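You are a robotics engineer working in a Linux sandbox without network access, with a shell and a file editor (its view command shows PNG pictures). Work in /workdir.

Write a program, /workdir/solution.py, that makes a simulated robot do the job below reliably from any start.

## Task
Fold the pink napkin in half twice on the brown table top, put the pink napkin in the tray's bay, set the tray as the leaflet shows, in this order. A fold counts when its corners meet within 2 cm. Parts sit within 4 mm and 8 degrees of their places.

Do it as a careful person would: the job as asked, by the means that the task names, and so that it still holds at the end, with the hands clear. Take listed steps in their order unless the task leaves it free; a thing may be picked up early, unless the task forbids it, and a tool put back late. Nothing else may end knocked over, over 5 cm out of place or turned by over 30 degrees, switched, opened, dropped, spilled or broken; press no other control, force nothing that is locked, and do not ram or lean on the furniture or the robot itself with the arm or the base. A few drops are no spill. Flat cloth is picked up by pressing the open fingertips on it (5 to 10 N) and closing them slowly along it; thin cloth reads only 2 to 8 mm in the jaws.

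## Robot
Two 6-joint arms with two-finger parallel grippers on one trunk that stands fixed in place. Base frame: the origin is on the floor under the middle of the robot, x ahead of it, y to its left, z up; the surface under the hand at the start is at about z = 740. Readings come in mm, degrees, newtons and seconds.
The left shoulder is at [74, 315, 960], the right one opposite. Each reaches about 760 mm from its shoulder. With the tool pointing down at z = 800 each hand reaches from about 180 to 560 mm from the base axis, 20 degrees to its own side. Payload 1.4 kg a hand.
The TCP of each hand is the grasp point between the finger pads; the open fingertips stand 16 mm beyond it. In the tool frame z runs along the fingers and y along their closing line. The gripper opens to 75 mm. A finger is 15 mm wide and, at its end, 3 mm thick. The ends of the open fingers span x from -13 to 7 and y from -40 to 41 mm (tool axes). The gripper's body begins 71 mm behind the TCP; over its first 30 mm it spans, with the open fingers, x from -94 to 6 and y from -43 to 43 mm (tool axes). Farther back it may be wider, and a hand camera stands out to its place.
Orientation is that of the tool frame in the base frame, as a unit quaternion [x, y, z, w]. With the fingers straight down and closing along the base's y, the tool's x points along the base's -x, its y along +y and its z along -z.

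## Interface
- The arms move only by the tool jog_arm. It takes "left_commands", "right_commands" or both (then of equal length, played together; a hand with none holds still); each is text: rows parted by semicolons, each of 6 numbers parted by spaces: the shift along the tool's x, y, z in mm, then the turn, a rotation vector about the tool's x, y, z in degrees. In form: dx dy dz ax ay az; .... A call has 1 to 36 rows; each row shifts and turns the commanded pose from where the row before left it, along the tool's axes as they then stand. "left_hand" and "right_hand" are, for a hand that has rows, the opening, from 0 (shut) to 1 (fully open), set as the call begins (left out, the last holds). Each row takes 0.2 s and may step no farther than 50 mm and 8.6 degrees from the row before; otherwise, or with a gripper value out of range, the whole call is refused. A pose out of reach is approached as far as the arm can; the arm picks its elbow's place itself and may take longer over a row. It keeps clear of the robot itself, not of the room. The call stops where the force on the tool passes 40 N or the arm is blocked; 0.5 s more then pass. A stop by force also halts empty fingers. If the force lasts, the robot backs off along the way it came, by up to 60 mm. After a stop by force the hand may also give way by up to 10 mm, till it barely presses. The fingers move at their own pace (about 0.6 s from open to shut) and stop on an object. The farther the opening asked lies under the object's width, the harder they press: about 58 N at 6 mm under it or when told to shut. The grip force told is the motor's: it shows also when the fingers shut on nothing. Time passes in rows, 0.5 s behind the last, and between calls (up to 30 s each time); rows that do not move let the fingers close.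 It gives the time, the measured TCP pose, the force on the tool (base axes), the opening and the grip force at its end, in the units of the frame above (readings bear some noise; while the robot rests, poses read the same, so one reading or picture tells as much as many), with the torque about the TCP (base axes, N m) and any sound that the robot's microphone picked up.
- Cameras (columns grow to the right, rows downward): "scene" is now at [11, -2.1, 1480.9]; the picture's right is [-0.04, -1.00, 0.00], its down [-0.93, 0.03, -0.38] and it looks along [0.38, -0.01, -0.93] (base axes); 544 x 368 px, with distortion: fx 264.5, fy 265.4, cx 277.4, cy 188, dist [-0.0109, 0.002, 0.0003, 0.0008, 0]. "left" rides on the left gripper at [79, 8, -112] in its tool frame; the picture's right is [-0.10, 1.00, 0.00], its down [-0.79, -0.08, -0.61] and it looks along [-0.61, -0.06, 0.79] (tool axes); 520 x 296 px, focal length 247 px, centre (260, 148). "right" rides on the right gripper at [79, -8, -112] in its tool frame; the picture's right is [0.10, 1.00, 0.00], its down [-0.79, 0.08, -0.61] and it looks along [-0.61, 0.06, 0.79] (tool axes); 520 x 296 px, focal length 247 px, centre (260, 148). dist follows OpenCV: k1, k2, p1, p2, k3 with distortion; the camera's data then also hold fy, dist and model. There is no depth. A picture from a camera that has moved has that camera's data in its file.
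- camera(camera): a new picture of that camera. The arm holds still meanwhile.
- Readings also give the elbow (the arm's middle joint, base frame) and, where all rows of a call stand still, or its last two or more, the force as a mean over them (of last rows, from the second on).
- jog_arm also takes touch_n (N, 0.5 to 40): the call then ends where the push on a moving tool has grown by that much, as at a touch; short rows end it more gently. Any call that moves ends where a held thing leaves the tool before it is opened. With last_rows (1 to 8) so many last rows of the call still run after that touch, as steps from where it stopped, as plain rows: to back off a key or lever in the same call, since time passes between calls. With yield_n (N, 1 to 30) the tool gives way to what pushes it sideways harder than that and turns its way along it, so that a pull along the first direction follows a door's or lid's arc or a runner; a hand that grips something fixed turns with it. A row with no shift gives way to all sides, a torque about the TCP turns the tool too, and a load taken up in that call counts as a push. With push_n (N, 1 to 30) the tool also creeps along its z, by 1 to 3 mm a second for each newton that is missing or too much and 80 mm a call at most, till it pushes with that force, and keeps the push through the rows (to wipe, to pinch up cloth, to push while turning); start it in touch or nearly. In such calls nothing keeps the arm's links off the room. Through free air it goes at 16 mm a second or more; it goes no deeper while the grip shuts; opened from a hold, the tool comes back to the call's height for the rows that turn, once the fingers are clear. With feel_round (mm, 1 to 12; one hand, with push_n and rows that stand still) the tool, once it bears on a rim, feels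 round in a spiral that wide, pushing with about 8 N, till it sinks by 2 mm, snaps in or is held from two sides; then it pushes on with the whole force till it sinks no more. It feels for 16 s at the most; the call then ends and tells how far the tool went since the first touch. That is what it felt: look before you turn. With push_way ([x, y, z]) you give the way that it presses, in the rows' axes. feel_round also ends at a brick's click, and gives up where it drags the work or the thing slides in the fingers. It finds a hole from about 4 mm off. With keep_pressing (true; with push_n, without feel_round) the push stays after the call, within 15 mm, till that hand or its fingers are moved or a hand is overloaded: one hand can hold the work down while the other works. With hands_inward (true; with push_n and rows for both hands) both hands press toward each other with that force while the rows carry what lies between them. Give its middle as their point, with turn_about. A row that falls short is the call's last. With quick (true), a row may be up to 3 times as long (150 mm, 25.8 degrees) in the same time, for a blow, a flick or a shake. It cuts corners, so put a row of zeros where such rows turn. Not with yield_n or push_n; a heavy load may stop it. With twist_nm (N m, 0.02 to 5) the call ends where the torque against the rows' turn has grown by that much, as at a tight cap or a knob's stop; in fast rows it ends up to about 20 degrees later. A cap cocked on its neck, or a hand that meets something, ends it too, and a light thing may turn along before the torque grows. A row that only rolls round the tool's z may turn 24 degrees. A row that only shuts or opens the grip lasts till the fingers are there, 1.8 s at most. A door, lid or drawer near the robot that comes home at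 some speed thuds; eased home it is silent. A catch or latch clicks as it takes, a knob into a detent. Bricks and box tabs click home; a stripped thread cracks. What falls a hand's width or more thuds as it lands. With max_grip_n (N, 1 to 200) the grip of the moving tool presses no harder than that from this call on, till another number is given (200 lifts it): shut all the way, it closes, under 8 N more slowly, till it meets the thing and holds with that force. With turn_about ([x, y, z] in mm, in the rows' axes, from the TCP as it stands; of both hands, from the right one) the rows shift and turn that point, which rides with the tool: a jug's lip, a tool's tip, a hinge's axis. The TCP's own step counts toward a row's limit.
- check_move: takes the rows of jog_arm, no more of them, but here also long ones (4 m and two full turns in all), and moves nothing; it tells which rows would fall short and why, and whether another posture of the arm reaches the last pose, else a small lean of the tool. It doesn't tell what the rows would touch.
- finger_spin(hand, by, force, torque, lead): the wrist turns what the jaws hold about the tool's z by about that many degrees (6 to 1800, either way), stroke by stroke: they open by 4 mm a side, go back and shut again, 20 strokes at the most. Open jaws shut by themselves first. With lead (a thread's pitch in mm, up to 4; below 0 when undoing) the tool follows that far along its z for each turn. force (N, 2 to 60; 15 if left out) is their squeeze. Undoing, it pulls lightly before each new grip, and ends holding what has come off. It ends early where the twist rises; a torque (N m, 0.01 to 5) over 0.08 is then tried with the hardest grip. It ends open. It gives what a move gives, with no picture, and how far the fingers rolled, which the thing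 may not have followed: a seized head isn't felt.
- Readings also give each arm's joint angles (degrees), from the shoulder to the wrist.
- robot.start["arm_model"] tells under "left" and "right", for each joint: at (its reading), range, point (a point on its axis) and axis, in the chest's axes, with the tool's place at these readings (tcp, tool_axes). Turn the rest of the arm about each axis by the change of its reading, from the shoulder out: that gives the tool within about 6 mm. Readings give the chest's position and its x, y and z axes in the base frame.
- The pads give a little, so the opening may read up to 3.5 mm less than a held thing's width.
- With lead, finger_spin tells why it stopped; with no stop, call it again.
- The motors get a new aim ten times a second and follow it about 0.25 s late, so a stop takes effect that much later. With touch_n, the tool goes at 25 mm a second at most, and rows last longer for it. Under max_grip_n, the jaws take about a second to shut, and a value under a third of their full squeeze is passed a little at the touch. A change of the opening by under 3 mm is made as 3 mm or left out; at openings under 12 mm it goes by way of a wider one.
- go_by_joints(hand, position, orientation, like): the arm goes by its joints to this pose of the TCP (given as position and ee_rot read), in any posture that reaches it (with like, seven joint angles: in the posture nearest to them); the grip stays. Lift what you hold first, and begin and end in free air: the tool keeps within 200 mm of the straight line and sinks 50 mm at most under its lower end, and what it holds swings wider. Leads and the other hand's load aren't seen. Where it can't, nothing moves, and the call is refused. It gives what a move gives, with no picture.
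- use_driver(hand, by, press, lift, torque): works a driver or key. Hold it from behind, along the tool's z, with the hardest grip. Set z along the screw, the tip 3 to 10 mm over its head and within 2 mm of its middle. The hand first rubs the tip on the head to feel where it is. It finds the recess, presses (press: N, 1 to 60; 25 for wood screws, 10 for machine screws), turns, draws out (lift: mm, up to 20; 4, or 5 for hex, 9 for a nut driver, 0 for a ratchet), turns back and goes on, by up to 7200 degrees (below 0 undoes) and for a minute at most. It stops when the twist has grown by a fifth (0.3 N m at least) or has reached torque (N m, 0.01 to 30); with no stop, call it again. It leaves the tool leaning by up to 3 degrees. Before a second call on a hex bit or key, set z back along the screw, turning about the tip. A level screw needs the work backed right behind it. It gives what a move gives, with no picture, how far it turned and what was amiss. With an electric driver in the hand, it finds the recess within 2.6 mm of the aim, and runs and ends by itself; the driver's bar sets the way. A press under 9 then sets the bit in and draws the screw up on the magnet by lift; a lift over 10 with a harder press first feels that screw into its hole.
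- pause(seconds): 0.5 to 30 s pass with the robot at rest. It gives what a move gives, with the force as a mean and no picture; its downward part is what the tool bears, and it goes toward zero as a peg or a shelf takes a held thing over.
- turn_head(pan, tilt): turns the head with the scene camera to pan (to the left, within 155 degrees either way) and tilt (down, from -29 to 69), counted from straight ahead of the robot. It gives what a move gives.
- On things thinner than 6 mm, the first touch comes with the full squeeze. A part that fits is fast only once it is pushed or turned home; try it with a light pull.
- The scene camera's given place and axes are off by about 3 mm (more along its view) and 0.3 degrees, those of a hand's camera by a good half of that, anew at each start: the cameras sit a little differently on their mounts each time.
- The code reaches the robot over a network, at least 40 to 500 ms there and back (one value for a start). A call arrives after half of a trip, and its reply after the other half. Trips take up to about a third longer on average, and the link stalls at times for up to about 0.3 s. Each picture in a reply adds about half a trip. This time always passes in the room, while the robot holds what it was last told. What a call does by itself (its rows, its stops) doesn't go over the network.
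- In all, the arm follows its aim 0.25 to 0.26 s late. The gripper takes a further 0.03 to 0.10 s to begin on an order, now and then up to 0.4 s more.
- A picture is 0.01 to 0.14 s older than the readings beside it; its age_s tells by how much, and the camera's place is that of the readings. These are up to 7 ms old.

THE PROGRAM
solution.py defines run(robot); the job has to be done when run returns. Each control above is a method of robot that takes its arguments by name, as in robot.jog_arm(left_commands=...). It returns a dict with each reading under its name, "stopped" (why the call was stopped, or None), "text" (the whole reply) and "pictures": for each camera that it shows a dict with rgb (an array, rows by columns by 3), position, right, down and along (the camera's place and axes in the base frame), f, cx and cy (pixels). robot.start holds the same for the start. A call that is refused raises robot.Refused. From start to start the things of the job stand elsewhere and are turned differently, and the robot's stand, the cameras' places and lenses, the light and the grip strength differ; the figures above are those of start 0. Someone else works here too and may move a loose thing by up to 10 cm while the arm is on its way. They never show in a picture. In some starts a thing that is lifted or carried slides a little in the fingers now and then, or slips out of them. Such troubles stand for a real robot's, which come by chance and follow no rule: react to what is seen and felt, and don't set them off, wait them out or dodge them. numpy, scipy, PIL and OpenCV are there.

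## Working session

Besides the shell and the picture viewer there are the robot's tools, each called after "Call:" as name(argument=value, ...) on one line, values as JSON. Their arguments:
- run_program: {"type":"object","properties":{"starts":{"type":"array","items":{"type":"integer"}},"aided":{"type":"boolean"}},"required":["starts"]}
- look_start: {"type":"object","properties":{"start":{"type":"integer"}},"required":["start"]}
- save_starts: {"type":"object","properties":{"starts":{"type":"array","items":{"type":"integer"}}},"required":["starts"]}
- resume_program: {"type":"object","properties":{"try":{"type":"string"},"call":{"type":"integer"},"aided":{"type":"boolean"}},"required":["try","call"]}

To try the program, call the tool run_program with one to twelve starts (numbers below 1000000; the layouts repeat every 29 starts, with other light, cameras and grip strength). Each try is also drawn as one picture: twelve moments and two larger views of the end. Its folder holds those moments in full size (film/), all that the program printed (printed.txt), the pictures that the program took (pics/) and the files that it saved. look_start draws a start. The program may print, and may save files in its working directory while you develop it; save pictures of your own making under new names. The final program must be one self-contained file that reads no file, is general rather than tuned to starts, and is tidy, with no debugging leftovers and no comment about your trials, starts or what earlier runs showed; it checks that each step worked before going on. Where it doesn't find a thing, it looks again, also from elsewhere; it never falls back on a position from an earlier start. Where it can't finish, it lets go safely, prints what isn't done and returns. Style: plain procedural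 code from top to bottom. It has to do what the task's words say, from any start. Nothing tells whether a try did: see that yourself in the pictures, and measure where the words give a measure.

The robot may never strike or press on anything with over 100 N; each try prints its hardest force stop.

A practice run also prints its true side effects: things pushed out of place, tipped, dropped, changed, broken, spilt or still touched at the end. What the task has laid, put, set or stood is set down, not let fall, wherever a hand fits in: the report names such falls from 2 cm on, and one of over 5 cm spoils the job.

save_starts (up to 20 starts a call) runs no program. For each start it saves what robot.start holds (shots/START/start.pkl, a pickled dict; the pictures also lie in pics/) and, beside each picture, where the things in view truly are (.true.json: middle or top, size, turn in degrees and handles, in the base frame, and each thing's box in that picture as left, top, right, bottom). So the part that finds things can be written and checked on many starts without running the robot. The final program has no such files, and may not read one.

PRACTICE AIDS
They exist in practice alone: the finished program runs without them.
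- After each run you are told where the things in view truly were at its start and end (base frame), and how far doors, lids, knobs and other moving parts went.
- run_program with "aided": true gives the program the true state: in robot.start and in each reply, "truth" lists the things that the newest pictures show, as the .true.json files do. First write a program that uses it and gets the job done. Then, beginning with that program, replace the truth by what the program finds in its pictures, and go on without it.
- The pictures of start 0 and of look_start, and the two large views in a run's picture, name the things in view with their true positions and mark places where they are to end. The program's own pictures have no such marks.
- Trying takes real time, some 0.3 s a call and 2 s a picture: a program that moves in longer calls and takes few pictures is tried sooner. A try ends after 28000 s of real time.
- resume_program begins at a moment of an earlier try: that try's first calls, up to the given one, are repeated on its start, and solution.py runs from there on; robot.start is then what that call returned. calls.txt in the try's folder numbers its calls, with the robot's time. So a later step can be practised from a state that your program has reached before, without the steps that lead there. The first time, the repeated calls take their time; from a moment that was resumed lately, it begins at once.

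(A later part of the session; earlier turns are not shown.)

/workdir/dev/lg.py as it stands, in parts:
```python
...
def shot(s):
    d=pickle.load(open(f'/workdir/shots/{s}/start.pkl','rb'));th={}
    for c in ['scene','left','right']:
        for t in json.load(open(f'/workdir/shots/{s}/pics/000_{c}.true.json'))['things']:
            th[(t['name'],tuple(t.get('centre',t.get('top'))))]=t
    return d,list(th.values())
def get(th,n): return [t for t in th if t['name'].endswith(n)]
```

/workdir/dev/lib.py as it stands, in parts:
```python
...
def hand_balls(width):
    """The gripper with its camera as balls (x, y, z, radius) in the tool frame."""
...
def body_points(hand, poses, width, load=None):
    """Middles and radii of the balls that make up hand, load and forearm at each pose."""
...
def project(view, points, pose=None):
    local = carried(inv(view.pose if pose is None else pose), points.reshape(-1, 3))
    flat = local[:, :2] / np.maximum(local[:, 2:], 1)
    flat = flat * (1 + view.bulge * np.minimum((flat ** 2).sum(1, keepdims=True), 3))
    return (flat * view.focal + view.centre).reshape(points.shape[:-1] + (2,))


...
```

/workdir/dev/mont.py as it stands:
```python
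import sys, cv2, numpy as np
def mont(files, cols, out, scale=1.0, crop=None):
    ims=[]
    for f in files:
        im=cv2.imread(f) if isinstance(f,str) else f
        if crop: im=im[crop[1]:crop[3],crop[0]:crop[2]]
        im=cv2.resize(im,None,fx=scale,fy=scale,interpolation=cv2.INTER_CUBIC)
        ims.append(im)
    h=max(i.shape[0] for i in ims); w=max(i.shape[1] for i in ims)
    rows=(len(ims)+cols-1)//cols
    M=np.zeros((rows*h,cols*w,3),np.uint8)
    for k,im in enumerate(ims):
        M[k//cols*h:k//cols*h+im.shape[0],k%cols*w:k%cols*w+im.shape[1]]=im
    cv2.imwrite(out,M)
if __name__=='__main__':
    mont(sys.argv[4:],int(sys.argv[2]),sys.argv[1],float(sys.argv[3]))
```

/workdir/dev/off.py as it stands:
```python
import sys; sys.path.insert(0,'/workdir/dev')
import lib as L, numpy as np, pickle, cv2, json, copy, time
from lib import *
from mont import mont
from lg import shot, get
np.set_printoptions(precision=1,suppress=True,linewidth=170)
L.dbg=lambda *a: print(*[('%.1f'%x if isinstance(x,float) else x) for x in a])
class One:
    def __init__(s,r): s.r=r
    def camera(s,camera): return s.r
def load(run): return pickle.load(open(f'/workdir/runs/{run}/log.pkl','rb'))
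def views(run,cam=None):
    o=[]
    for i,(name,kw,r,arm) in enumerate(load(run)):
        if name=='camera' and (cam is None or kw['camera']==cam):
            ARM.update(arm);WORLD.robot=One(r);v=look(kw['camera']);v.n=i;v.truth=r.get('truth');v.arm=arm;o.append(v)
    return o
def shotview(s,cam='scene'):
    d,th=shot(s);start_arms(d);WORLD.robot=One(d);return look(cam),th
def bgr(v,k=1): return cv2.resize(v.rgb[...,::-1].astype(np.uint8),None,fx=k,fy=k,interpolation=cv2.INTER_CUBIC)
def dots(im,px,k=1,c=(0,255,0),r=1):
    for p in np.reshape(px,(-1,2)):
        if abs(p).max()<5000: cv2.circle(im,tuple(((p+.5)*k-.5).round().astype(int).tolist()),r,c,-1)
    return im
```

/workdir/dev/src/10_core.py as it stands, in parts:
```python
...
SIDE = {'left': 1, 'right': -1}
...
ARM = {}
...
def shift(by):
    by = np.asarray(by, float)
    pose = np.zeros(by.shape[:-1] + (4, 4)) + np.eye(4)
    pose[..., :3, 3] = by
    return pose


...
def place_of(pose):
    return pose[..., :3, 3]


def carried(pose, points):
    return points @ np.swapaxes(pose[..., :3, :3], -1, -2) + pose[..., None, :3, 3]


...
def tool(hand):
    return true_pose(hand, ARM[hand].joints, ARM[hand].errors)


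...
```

Call:
resume_program(try="014_start2", call=41, aided=true)

```text
start 2: the program ran to its end; ended at 138 s after 30 calls; force stops 1, the hardest at 40 N; side effects: toast napkin is still touched; picture: runs/017_start2/film.png
truly, at the start (base frame, mm): pink napkin middle [458.0, -47.0, 740.0], its own corners [[290.0, 119.0, 741.0], [295.0, -205.0, 741.0], [618.0, -205.0, 742.0], [613.0, 117.0, 741.0]], 100% lying open; brown table top top [640.0, -50.0, 740.0], turned -90.0 degrees; tray's bay top [415.0, -375.0, 748.0], turned -90.0 degrees; toasting flute middle [422.0, 195.0, 799.0], turned 22.0 degrees; copper bottle sleeve middle [312.0, 185.0, 762.0], turned -170.0 degrees; slim vase middle [331.0, 293.0, 782.0], turned 145.0 degrees; toasting flute middle [482.0, 460.0, 799.0], turned -135.0 degrees; small sparkling wine bottle middle [583.0, 229.0, 832.0], turned 134.0 degrees; silk rose middle [473.0, 407.0, 749.0], turned -99.0 degrees; rose block middle [460.0, 335.0, 761.0], turned -90.0 degrees; oak toast tray middle [450.0, -375.0, 754.0], turned -90.0 degrees
truly, at the end (base frame, mm): pink napkin middle [443.0, -46.0, 742.0], its own corners [[517.0, 123.0, 741.0], [523.0, -201.0, 741.0], [525.0, -203.0, 742.0], [509.0, 119.0, 742.0]], 52% lying open; brown table top top [640.0, -50.0, 740.0], turned -90.0 degrees; copper bottle sleeve middle [312.0, 185.0, 762.0], turned -170.0 degrees; toasting flute middle [482.0, 460.0, 799.0], turned -135.0 degrees; small sparkling wine bottle middle [583.0, 229.0, 832.0], turned 134.0 degrees; oak toast tray middle [450.0, -375.0, 754.0], turned -90.0 degrees
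Traceback (most recent call last):
  File "solution.py", line 816, in run
    try: (globals().get('body') or _run)(WORLD.robot)
         ~~~~~~~~~~~~~~~~~~~~~~~~~~~~~~~^^^^^^^^^^^^^
  File "solution.py", line 900, in body
    lay({h:tip_pose([xf,mid[1]+s*125,TABLE],-90*s,0) for h,s in SIDE.items()},np.array([-1.,0,0]),162-w/2,45,w)
    ~~~^^^^^^^^^^^^^^^^^^^^^^^^^^^^^^^^^^^^^^^^^^^^^^^^^^^^^^^^^^^^^^^^^^^^^^^^^^^^^^^^^^^^^^^^^^^^^^^^^^^^^^^^
  File "solution.py", line 887, in lay
    for h in ends: park(h)
                   ~~~~^^^
  File "solution.py", line 424, in park
    raise GiveUp('the %s hand finds no way up from the table' % hand)
<run_path>.GiveUp: the left hand finds no way up from the table
```

Call:
resume_program(try="014_start23", call=41, aided=true)

```text
start 23: the program ran to its end; ended at 213 s after 60 calls; force stops 0; side effects: none; picture: runs/018_start23/film.png
truly, at the start (base frame, mm): pink napkin middle [425.0, -96.0, 740.0], its own corners [[260.0, 74.0, 741.0], [258.0, -250.0, 741.0], [581.0, -259.0, 742.0], [584.0, 65.0, 741.0]], 100% lying open; brown table top top [590.0, -100.0, 740.0], turned -90.0 degrees; tray's bay top [365.0, -425.0, 748.0], turned -90.0 degrees; toasting flute middle [540.0, 262.0, 799.0], turned 11.0 degrees; copper bottle sleeve middle [321.0, 348.0, 762.0], turned -155.0 degrees; slim vase middle [250.0, 104.0, 782.0], turned -166.0 degrees; toasting flute middle [319.0, 106.0, 799.0], turned 24.0 degrees; small sparkling wine bottle middle [296.0, 235.0, 832.0], turned 138.0 degrees; silk rose middle [501.0, 148.0, 749.0], turned 45.0 degrees; oak toast tray middle [400.0, -425.0, 754.0], turned -90.0 degrees; rose block middle [410.0, 285.0, 761.0], turned -90.0 degrees
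truly, at the end (base frame, mm): pink napkin middle [463.0, -89.0, 747.0], its own corners [[535.0, 1.0, 741.0], [516.0, -24.0, 741.0], [559.0, -36.0, 741.0], [533.0, -21.0, 743.0]], 28% lying open; brown table top top [590.0, -100.0, 740.0], turned -90.0 degrees; tray's bay top [365.0, -425.0, 748.0], turned -90.0 degrees; toasting flute middle [540.0, 262.0, 799.0], turned 11.0 degrees; copper bottle sleeve middle [321.0, 348.0, 762.0], turned -155.0 degrees; slim vase middle [250.0, 104.0, 782.0], turned -166.0 degrees; toasting flute middle [293.0, 109.0, 801.0], turned 31.0 degrees; small sparkling wine bottle middle [296.0, 235.0, 832.0], turned 138.0 degrees; silk rose middle [501.0, 148.0, 749.0], turned 45.0 degrees; oak toast tray middle [400.0, -425.0, 754.0], turned -90.0 degrees; rose block middle [410.0, 285.0, 761.0], turned -90.0 degrees
```

```bash
cd /workdir/runs; cat 017*/dbg.txt 018*/dbg.txt
```

```text
#41 t83 start NAP [[290, 119, 741], [295, -205, 741], [618, -205, 742], [613, 117, 741]] top 742.0 open 1.0
#54 t110 touch [ 1.1  0.6  1.5 -0.1  0.1] touch [-0.8 -2.4  0.3  0.6 -0.3] pressed [-1.4 -0.7  2.8  0.1 -0.1] [ 0.6 -0.4  9.3]pressed [-2.7 -1.3  1.8  0.5 -0.5] [0.3 0.  7.6]
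#55 t118 closed [-1.  -0.8  2.7  0.2 -0.2] [ 0.2 -0.8  8.8] 2.0 22.8
#55 t118 closed [-0.5  0.7  2.1 -0.2 -0.2] [-0.4  1.   8.4] 1.7 59.8
#56 t120 up [array([ -0.9,   0.6, -20.2,   0.1,   0.2]), array([  0.3,   0.5, -17.6,  -0.1,   0.2])]
#58 t122 lifted [(1.9, 21.9), (1.7, 59.9)]
#58 t122  NAP [[312, 119, 741], [316, -205, 741], [599, -204, 742], [586, 119, 741]] top 775.0 open 0.9
#58 t122 left clear 30.1 22.3 34.2 41.6
#58 t122 right clear 56.8 18.1 48.2 22.8
#60 t128 hang NAP [[528, 119, 745], [545, -203, 747], [548, -206, 749], [548, 114, 756]] top 905.0 open 0.1
#64 t134 laid NAP [[517, 123, 741], [523, -201, 741], [525, -203, 742], [509, 118, 742]] top 760.0 open 0.5
#71 t138 STOPPED stopped in row 2 (left hand): the force on the tool passed its limit at 40 N (the readings are from after the stop); the commanded pose is now the measured one {}
#41 t94 start NAP [[260, 74, 741], [258, -250, 741], [581, -259, 742], [584, 65, 741]] top 742.0 open 1.0
#49 t114 touch [-0.7  0.2 -0.  -0.2  0.2] touch [-1.   0.2 -0.8  0.1  0.1] pressed [ 0.2  0.3  1.1  0.1 -0.3] [ 2.4 -1.6 11.5]pressed [ 0.   0.4  0.6 -0.1 -0.2] [-1.1  0.  10.3]
#51 t126 closed [ 1.  -1.   1.1  0.3 -0. ] [-0.4  0.8  8.8] 2.2 7.6
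#51 t126 closed [-0.2  0.2  0.2 -0.  -0.1] [0.8 0.8 8.1] 2.2 6.8
#52 t128 up [array([  2.5,   0. , -23. ,   0.4,   0.4]), array([ -0.5,  -1.8, -24. ,   0.1,  -0.3])]
#54 t130 lifted [(2.2, 7.6), (2.0, 7.3)]
#54 t130  NAP [[282, 72, 741], [286, -252, 741], [565, -251, 742], [555, 72, 741]] top 778.0 open 0.9
#54 t130 left clear 61.6 -6.8 24.1 31.5
#54 t130 right clear 62.7 14.8 41.9 18.2
#56 t136 hang NAP [[523, 75, 742], [535, -248, 741], [546, -252, 741], [541, 70, 750]] top 900.0 open 0.1
#60 t142 laid NAP [[524, 83, 741], [532, -239, 741], [532, -241, 743], [517, 81, 742]] top 780.0 open 0.5
#70 t158 CHECKPOINT fold1
#71 t158 seen [[376.0, 64.0], [382.0, -254.0], [534.0, -244.0], [526.0, 78.0]]
#71 t158  NAP [[525, 83, 741], [532, -239, 741], [532, -241, 743], [518, 82, 742]] top 756.0 open 0.5
#71 t158 GAPS [322. 324.   7.   2. 321. 323.]
#71 t158 pitch 0
#80 t174 touch [-0.  -1.  -1.1  0.1  0.1] pressed [ 1.2 -0.6  0.8 -0.2 -0. ] [ 1.4  0.8 10.6]
#81 t179 closed [ 2.1 -0.6 -0.3 -0.4  0.3] [0.8 0.5 8.1] 2.5 60.1
#82 t181 up [array([  2.7,  -0.9, -23.8,  -0.2,   0.6])]
#83 t182 lifted [(2.2, 60.1)]
#83 t182  NAP [[525, 61, 741], [541, -209, 741], [552, -190, 742], [523, 46, 742]] top 809.0 open 0.4
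#83 t182 right clear 63.2 29.6 29.3 31.9
#85 t188 hang NAP [[513, -9, 741], [512, -10, 741], [523, -33, 760], [525, 4, 761]] top 919.0 open 0.1
#89 t194 laid NAP [[534, 1, 741], [515, -24, 741], [558, -36, 741], [533, -22, 743]] top 776.0 open 0.3
#100 t213 CHECKPOINT fold2
#101 t213 seen [[386.0, -19.0], [392.0, -156.0], [536.0, -186.0], [534.0, -6.0]]
#101 t213  NAP [[535, 1, 741], [516, -24, 741], [559, -36, 741], [533, -21, 743]] top 763.0 open 0.3
#101 t213 GAPS [31. 44. 22. 45. 17. 30.]
```

View /workdir/runs/018_start23/film.png

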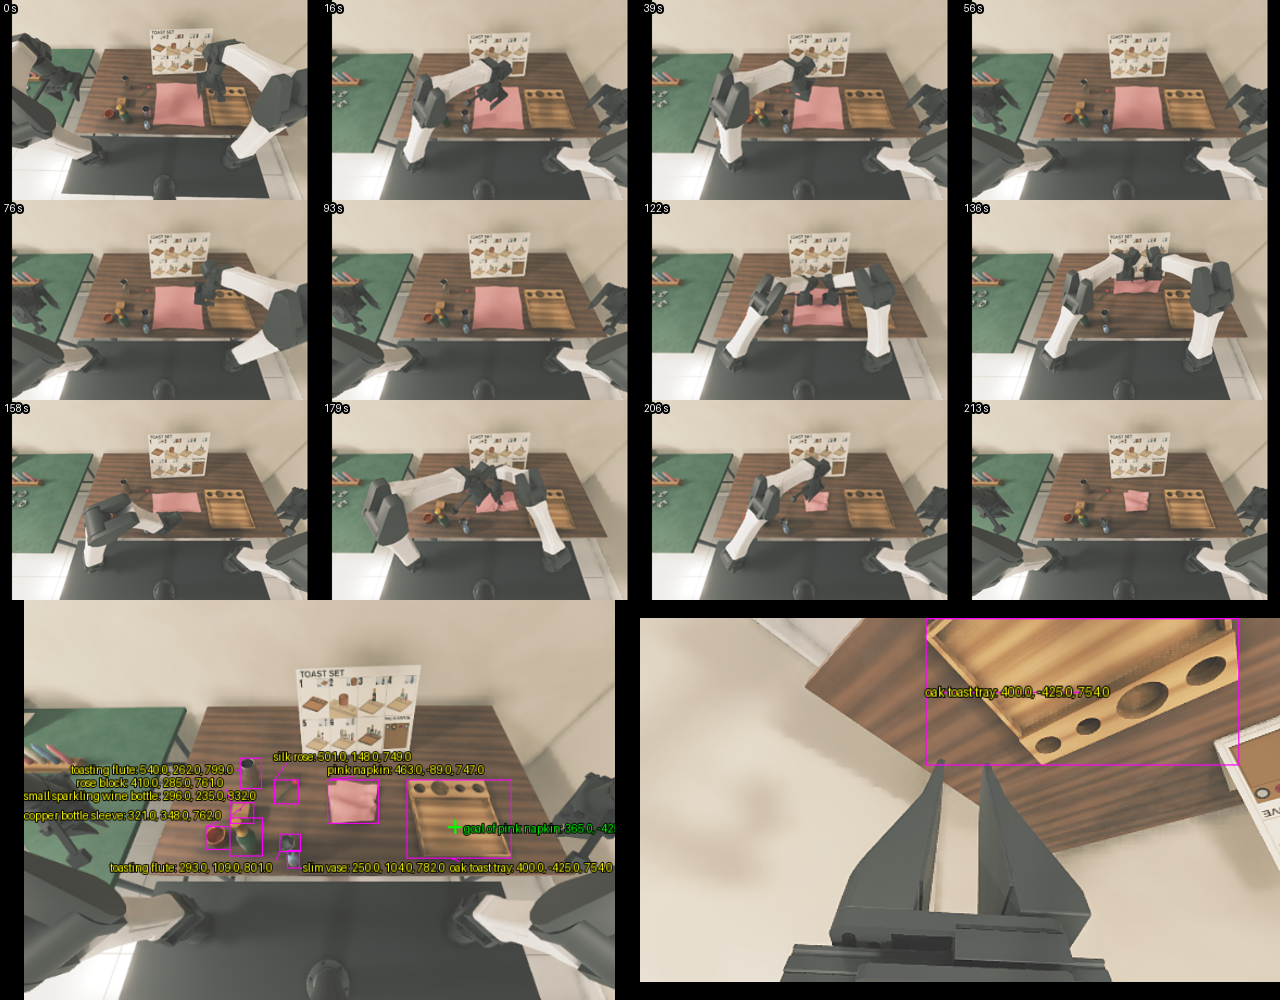

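```bash
cd /workdir/dev; ls ../runs/018_start23/pics/*.png | tail -22 | xargs -n1 basename | tr '\n' ' '; python3 mont.py m.png 3 1 $(ls ../runs/018_start23/pics/*.png | tail -21); python3 - <<'E'
from off import *
Lg=load('017_start2')
for n,kw,r,a in Lg[-4:]:
    print(n,{k:str(v)[:200] for k,v in kw.items()},r.get('left_position'),r.get('left_ft_force'),r.get('left_gripper_width'),r.get('left_joint angles'))
E
```

```text
073_scene.png 074_left.png 075_right.png 077_scene.png 078_left.png 079_right.png 082_left.png 083_right.png 089_scene.png 091_left.png 105_scene.png 106_left.png 107_right.png 109_scene.png 110_left.png 111_right.png 114_right.png 119_left.png 122_scene.png jog_arm {'left_commands': '-2.446 10.292 -11.028 -1.322 -0.280 -0.780;0.191 -0.054 -6.181 0.066 -0.046 -0.001;0.186 -0.062 -6.182 0.065 -0.047 -0.000;0.183 -0.068 -6.183 0.066 -0.047 -0.001;0.177 -0.076 -6.184 0.066 -0.048 0.00', 'right_commands': '0.655 -3.432 -9.539 -0.411 0.313 -0.234;-0.317 0.415 -6.360 0.111 -0.025 0.033;-0.325 0.410 -6.366 0.109 -0.027 0.032;-0.333 0.405 -6.373 0.109 -0.027 0.033;-0.342 0.402 -6.379 0.107 -0.029 0.033;-0.3'} [361.8, 71.3, 761.1] [0.9, 0.3, 1.8] 17.9 [56.1, 37.6, 0.0, 130.8, -18.6, 125.9, -45.6]
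camera {'camera': 'left'} None None None None
camera {'camera': 'right'} None None None None
jog_arm {'left_commands': '8.389 -0.356 48.275 0.007 -1.938 0.885;23.288 4.322 -8.866 -0.570 3.512 -6.090;17.827 6.460 -8.430 -0.136 2.148 -5.614;17.389 8.161 -7.745 -0.134 2.155 -5.610;16.763 9.801 -7.083 -0.130 2.165 -5.606;1'} [365.7, 71.2, 761.5] [-0.2, -1.1, 0.6] 17.9 [55.8, 38.1, 0.0, 130.8, -20.0, 126.2, -47.4]
```

View /workdir/dev/m.png

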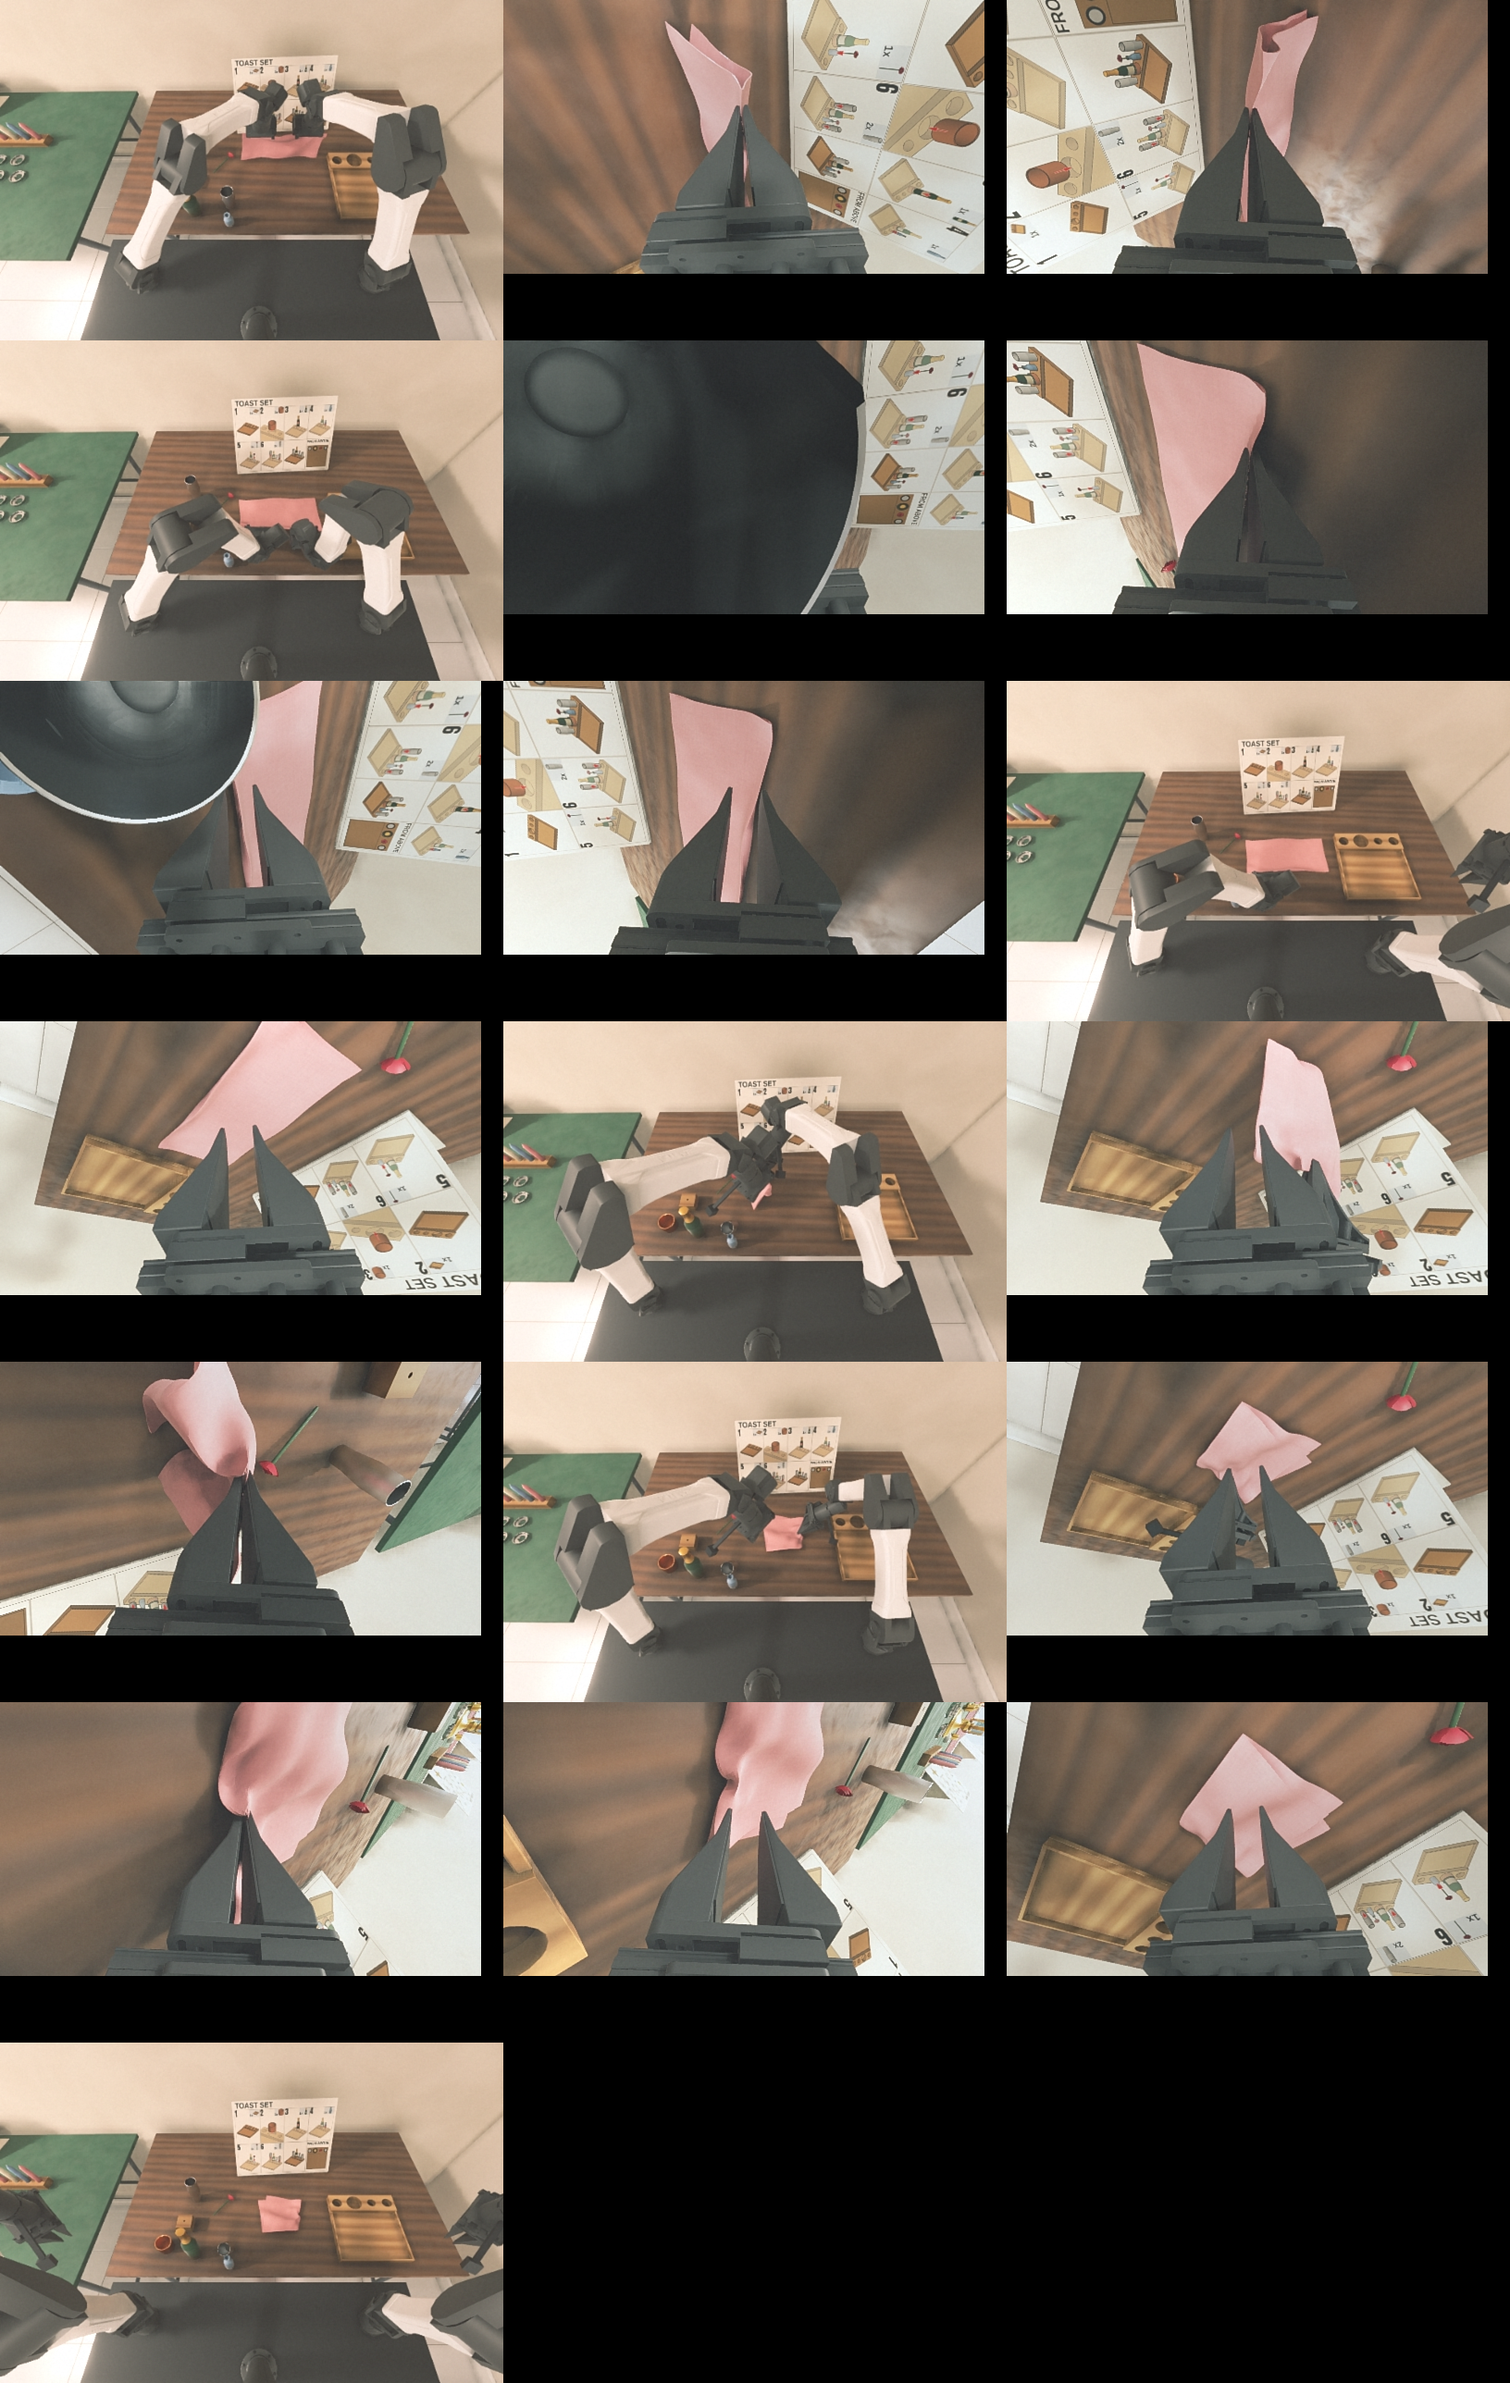

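```bash
cd /workdir/dev; python3 - <<'E'
from off import *
for run,rng in (('017_start2',slice(-12,None)),('018_start23',slice(16,32))):
  Lg=load(run)
  for n,kw,r,a in Lg[rng]:
    if n=='camera': continue
    print(n,[k for k in kw],r.get('clock'),r.get('left_position'),place_of(a['left'].aim),r.get('left_joint angles'),r.get('right_position'),place_of(a['right'].aim))
    print('    ',[l for l in r['text'].split('\n') if not l.startswith(('left_','right_','clock','chest','head','left j','right j'))])
E
```

```text
jog_arm ['left_commands', 'right_commands'] 133.8 [359.9, 71.2, 759.1] [356.8  75.5 755.2] [56.1, 37.6, 0.0, 130.7, -17.8, 125.1, -45.6] [357.9, -158.1, 768.3] [ 349.9 -159.   760.2]
     []
jog_arm ['left_hand', 'right_hand', 'left_commands', 'right_commands'] 135.6 [361.8, 71.3, 761.1] [356.8  75.5 755.2] [56.1, 37.6, 0.0, 130.8, -18.5, 125.9, -45.6] [358.7, -157.5, 768.9] [ 349.9 -159.   760.2]
     []
jog_arm ['left_commands', 'right_commands'] 136.4 [361.8, 71.3, 761.1] [323.6  69.5 826.7] [56.1, 37.6, 0.0, 130.8, -18.6, 125.9, -45.6] [353.4, -160.0, 773.9] [ 311.8 -150.9  825.8]
     ['left hand out of reach, approached as far as the arm can: row 1 (row 1: the arm would meet the other arm; short by 14.0 mm and 1.0 degrees)']
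jog_arm ['left_commands'] 138.4 [365.7, 71.2, 761.5] [ 225.3  469.3 1022.1] [55.8, 38.1, 0.0, 130.8, -20.0, 126.2, -47.4] [353.5, -160.4, 773.6] [ 311.8 -150.9  825.8]
     ['stops so far: 1, the hardest at 40 N', 'stopped in row 2 (left hand): the force on the tool passed its limit at 40 N (the readings are from after the stop); the commanded pose is now the measured one']
jog_arm ['left_commands', 'right_commands'] 142.2 [374.1, 48.6, 775.2] [365.3  45.  750.5] [57.8, 40.3, 0.0, 120.5, -7.3, 131.0, -44.1] [369.8, -194.0, 763.7] [ 362.4 -202.5  758.5]
     []
jog_arm ['left_hand', 'right_hand', 'left_commands', 'right_commands'] 144.4 [373.9, 52.9, 773.4] [365.3  45.  750.5] [57.9, 40.9, 0.0, 120.6, -7.3, 132.1, -44.4] [374.2, -193.2, 769.2] [ 362.4 -202.5  758.5]
     []
jog_arm ['left_commands', 'right_commands'] 147.0 [331.6, 40.5, 805.3] [331.6  35.5 814.1] [62.5, 30.1, 0.0, 123.8, 2.8, 127.8, -33.5] [329.2, -203.2, 824.3] [ 329.7 -199.4  828.6]
     []
jog_arm ['left_commands'] 150.6 [331.6, 40.1, 805.6] [ 235.8  478.1 1015.2] [62.6, 30.1, 0.0, 123.8, 2.8, 127.8, -33.5] [329.3, -203.0, 824.4] [ 329.7 -199.4  828.6]
     ['left hand out of reach, approached as far as the arm can: row 1 (row 1: the arm would meet the other arm; short by 29.0 mm and 1.0 degrees)']
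go_by_joints ['hand', 'position', 'like', 'orientation'] 151.5 [331.9, 40.5, 805.3] [ 235.8  478.1 1015.2] [62.5, 30.1, 0.0, 123.8, 2.8, 127.8, -33.5] [329.4, -203.0, 824.5] [ 329.7 -199.4  828.6]
     []
jog_arm ['right_commands'] 157.0 [331.8, 40.4, 805.4] [331.6  40.1 805.6] [62.5, 30.1, 0.0, 123.8, 2.8, 127.8, -33.5] [222.6, -484.9, 1026.5] [ 223.3 -483.1 1028.3]
     []
go_by_joints ['hand', 'position', 'like', 'orientation'] 157.9 [331.8, 40.4, 805.4] [331.6  40.1 805.6] [62.5, 30.1, 0.0, 123.8, 2.8, 127.8, -33.5] [222.5, -485.0, 1026.7] [ 223.3 -483.1 1028.3]
     []
jog_arm ['left_commands'] 161.6 [335.4, 40.0, 926.6] [336.6  38.2 935.4] [43.3, 16.9, 0.0, 96.9, 47.9, 90.0, 0.1] [222.5, -485.0, 1026.7] [ 222.6 -484.9 1026.5]
     []
```

```bash
cd /workdir/dev; cat > t_gap.py <<'E'
from off import *
def gap(P,w=18):
    (a,ra),(b,rb)=[body_points(h,P[h],w) for h in SIDE]
    d=norm(a[:,None]-b[None],axis=-1)-ra[:,None]-rb[None];i,j=np.unravel_index(d.argmin(),d.shape)
    return round(d.min(),1),len(a)-i,len(b)-j
def P(r):
    o={}
    for h in SIDE:
        pose=shift(r[h+'_position']);pose[:3,:3]=Rotation.from_quat(r[h+'_ee_rot']).as_matrix();o[h]=pose
    return o
for run in ('017_start2','018_start23'):
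  for n,kw,r,a in load(run)[1:]:
    if 'left_position' in r:
        g=gap(P(r));g2=gap({h:a[h].aim for h in SIDE})
        if g[0]<70: print(r['clock'],g,g2,'meet' in r['text'])
print(hand_balls(18)[::-1][:22])
import json
for s in range(29):
    d,th=shot(s);T={t['name'].split()[-1]:t for t in th}
    print(s,T['tray']['centre'][:2],T['napkin']['centre'][:2],end=' | ')
E
python3 t_gap.py; sed -n 1,30p lg.py
```

```text
105.0 (np.float64(52.1), np.int64(37), np.int64(40)) (np.float64(51.3), np.int64(37), np.int64(40)) False
106.0 (np.float64(55.2), np.int64(37), np.int64(40)) (np.float64(57.1), np.int64(37), np.int64(40)) False
107.6 (np.float64(51.9), np.int64(37), np.int64(40)) (np.float64(54.0), np.int64(37), np.int64(40)) False
109.2 (np.float64(54.1), np.int64(37), np.int64(40)) (np.float64(58.4), np.int64(37), np.int64(40)) False
110.2 (np.float64(50.0), np.int64(37), np.int64(40)) (np.float64(59.6), np.int64(37), np.int64(40)) False
118.3 (np.float64(52.1), np.int64(37), np.int64(40)) (np.float64(59.6), np.int64(37), np.int64(40)) False
120.3 (np.float64(51.7), np.int64(37), np.int64(40)) (np.float64(51.1), np.int64(37), np.int64(40)) False
121.1 (np.float64(52.0), np.int64(37), np.int64(40)) (np.float64(51.1), np.int64(37), np.int64(40)) False
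121.9 (np.float64(51.3), np.int64(37), np.int64(40)) (np.float64(52.2), np.int64(37), np.int64(40)) False
127.9 (np.float64(55.3), np.int64(37), np.int64(40)) (np.float64(58.7), np.int64(37), np.int64(40)) False
133.8 (np.float64(45.9), np.int64(40), np.int64(37)) (np.float64(48.7), np.int64(40), np.int64(37)) False
135.6 (np.float64(45.0), np.int64(40), np.int64(37)) (np.float64(48.7), np.int64(40), np.int64(37)) False
136.4 (np.float64(47.8), np.int64(37), np.int64(40)) (np.float64(36.2), np.int64(40), np.int64(37)) True
138.4 (np.float64(47.9), np.int64(37), np.int64(40)) (np.float64(430.6), np.int64(1), np.int64(3)) False
108.8 (np.float64(55.6), np.int64(37), np.int64(40)) (np.float64(53.4), np.int64(37), np.int64(40)) False
109.8 (np.float64(57.7), np.int64(37), np.int64(40)) (np.float64(59.0), np.int64(37), np.int64(40)) False
111.5 (np.float64(58.3), np.int64(37), np.int64(40)) (np.float64(58.7), np.int64(37), np.int64(40)) False
113.1 (np.float64(54.3), np.int64(37), np.int64(40)) (np.float64(54.4), np.int64(37), np.int64(40)) False
114.2 (np.float64(57.1), np.int64(37), np.int64(40)) (np.float64(63.3), np.int64(37), np.int64(40)) False
122.5 (np.float64(57.2), np.int64(37), np.int64(40)) (np.float64(63.3), np.int64(37), np.int64(40)) False
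125.9 (np.float64(57.1), np.int64(37), np.int64(40)) (np.float64(63.3), np.int64(37), np.int64(40)) False
128.0 (np.float64(58.2), np.int64(37), np.int64(40)) (np.float64(54.8), np.int64(37), np.int64(40)) False
128.8 (np.float64(57.1), np.int64(37), np.int64(40)) (np.float64(54.8), np.int64(37), np.int64(40)) False
129.7 (np.float64(57.1), np.int64(37), np.int64(40)) (np.float64(57.0), np.int64(37), np.int64(40)) False
135.8 (np.float64(56.1), np.int64(37), np.int64(40)) (np.float64(59.9), np.int64(37), np.int64(40)) False
142.2 (np.float64(51.4), np.int64(37), np.int64(40)) (np.float64(58.6), np.int64(37), np.int64(40)) False
144.4 (np.float64(52.9), np.int64(37), np.int64(40)) (np.float64(58.6), np.int64(37), np.int64(40)) False
147.0 (np.float64(57.2), np.int64(40), np.int64(37)) (np.float64(48.5), np.int64(40), np.int64(37)) False
150.6 (np.float64(56.5), np.int64(40), np.int64(37)) (np.float64(483.5), np.int64(1), np.int64(3)) True
151.5 (np.float64(56.9), np.int64(40), np.int64(37)) (np.float64(483.5), np.int64(1), np.int64(3)) False
167.7 (np.float64(60.1), np.int64(40), np.int64(2)) (np.float64(55.6), np.int64(40), np.int64(2)) False
168.7 (np.float64(61.5), np.int64(40), np.int64(2)) (np.float64(60.7), np.int64(40), np.int64(2)) False
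169.8 (np.float64(60.0), np.int64(40), np.int64(2)) (np.float64(57.6), np.int64(40), np.int64(2)) False
171.4 (np.float64(55.9), np.int64(40), np.int64(2)) (np.float64(54.0), np.int64(40), np.int64(2)) False
173.1 (np.float64(57.3), np.int64(40), np.int64(2)) (np.float64(57.3), np.int64(40), np.int64(2)) False
174.2 (np.float64(56.5), np.int64(40), np.int64(2)) (np.float64(55.6), np.int64(67), np.int64(2)) False
178.6 (np.float64(56.9), np.int64(40), np.int64(2)) (np.float64(55.6), np.int64(67), np.int64(2)) False
180.7 (np.float64(59.6), np.int64(40), np.int64(2)) (np.float64(57.7), np.int64(40), np.int64(2)) False
181.5 (np.float64(59.5), np.int64(40), np.int64(2)) (np.float64(57.7), np.int64(40), np.int64(2)) False
187.7 (np.float64(-8.4), np.int64(40), np.int64(6)) (np.float64(-6.6), np.int64(40), np.int64(6)) False
[[  82.   20. -133.   11.]
 [  82.    0. -133.   11.]
 [  82.  -20. -133.   11.]
 [  98.   20. -120.   11.]
 [  98.    0. -120.   11.]
 [  98.  -20. -120.   11.]
 [  94.   20. -114.   11.]
 [  94.    0. -114.   11.]
 [  94.  -20. -114.   11.]
 [  77.   20. -127.   11.]
 [  77.    0. -127.   11.]
 [  77.  -20. -127.   11.]
 [  60.    0. -132.    9.]
 [  40.    0. -132.    9.]
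 [  20.    0. -132.    9.]
 [   0.    0. -132.    9.]
 [ -44.    0. -166.   45.]
 [ -44.    0. -135.   34.]
 [ -44.    0. -105.   34.]
 [  -8.   32.  -76.   14.]
 [  -8.   11.  -76.   14.]
 [  -8.  -11.  -76.   14.]]
0 [400.0, -225.0] [425.0, 104.0] | 1 [350.0, -325.0] [391.0, -7.0] | 2 [450.0, -375.0] [458.0, -47.0] | 3 [350.0, -275.0] [375.0, 54.0] | 4 [500.0, -325.0] [555.0, -9.0] | 5 [400.0, -375.0] [391.0, -55.0] | 6 [500.0, -275.0] [566.0, 45.0] | 7 [450.0, -225.0] [506.0, 103.0] | 8 [500.0, -325.0] [530.0, -10.0] | 9 [450.0, -425.0] [475.0, -96.0] | 10 [450.0, -425.0] [475.0, -96.0] | 11 [400.0, -275.0] [425.0, 54.0] | 12 [500.0, -375.0] [531.0, -64.0] | 13 [450.0, -375.0] [444.0, -39.0] | 14 [500.0, -425.0] [525.0, -96.0] | 15 [350.0, -325.0] [361.0, 5.0] | 16 [500.0, -325.0] [525.0, 4.0] | 17 [400.0, -425.0] [425.0, -96.0] | 18 [500.0, -325.0] [504.0, -4.0] | 19 [400.0, -425.0] [399.0, -110.0] | 20 [450.0, -275.0] [507.0, 47.0] | 21 [500.0, -325.0] [533.0, -9.0] | 22 [500.0, -225.0] [525.0, 104.0] | 23 [400.0, -425.0] [425.0, -96.0] | 24 [450.0, -375.0] [532.0, -49.0] | 25 [400.0, -325.0] [425.0, 4.0] | 26 [400.0, -375.0] [473.0, -55.0] | 27 [350.0, -375.0] [375.0, -46.0] | 28 [500.0, -275.0] [525.0, 54.0] | import sys; sys.path.insert(0,'/workdir/dev')
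import pickle, numpy as np, cv2
from kin import *
from mont import mont
np.set_printoptions(precision=2,suppress=True,linewidth=170)
def views(run):
    L=pickle.load(open(f'/workdir/runs/{run}/log.pkl','rb'));o=[]
    for name,kw,r,last in L:
        if name=='camera': o.append((kw['camera'],r['pictures'][kw['camera']],last,r.get('truth')))
    return o
def axes(c): return np.array([c['right'],c['down'],c['along']]).T
def proj(c,P):
    p=(np.asarray(P,float)-c['position'])@axes(c);x=p[...,0]/p[...,2];y=p[...,1]/p[...,2]
    if 'dist' in c:
        k1,k2,p1,p2,k3=c['dist'];r=x*x+y*y;g=1+k1*r+k2*r*r+k3*r**3
        x,y=x*g+2*p1*x*y+p2*(r+2*x*x),y*g+p1*(r+2*y*y)+2*p2*x*y
    return np.stack([x*c['f']+c['cx'],y*c.get('fy',c['f'])+c['cy']],-1)
def ortho(c,x0,x1,y0,y1,z,s=1):
    X,Y=np.meshgrid(np.arange(x1,x0,-s),np.arange(y1,y0,-s),indexing='ij')
    uv=proj(c,np.stack([X,Y,X*0+z],-1)).astype(np.float32)
    return cv2.remap(np.ascontiguousarray(c['rgb'][...,::-1]),uv[...,0],uv[...,1],cv2.INTER_CUBIC)
import json
def shot(s):
    d=pickle.load(open(f'/workdir/shots/{s}/start.pkl','rb'));th={}
    for c in ['scene','left','right']:
        for t in json.load(open(f'/workdir/shots/{s}/pics/000_{c}.true.json'))['things']:
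            th[(t['name'],tuple(t.get('centre',t.get('top'))))]=t
    return d,list(th.values())
def get(th,n): return [t for t in th if t['name'].endswith(n)]
```

```bash
cd /workdir/dev; cat > t.py <<'E'
from off import *
ims=[]
for v in views('018_start23','scene'):
    if v.n in (14,18,43): pass
vs=views('018_start23','scene');print([v.n for v in vs])
for v in (vs[0],vs[1],vs[3]):
    ARM.update(v.arm);im=bgr(v,4)
    for h in SIDE:
        p,r=body_points(h,tool(h),3)
        for q,rr in zip(p,r):
            if rr>0:
                px=project(v,q[None])[0];R=rr*v.focal[0]/carried(inv(v.pose),q[None])[0,2]*4
                cv2.circle(im,tuple(((px+.5)*4).astype(int).tolist()),int(R),(0,255,0) if h=='left' else (0,0,255),1)
    ims.append(im[250:1100,600:1700])
mont(ims[1:],1,'m.png',1)
E
python3 t.py
```

```text
[15, 19, 30, 44, 48, 60]
```

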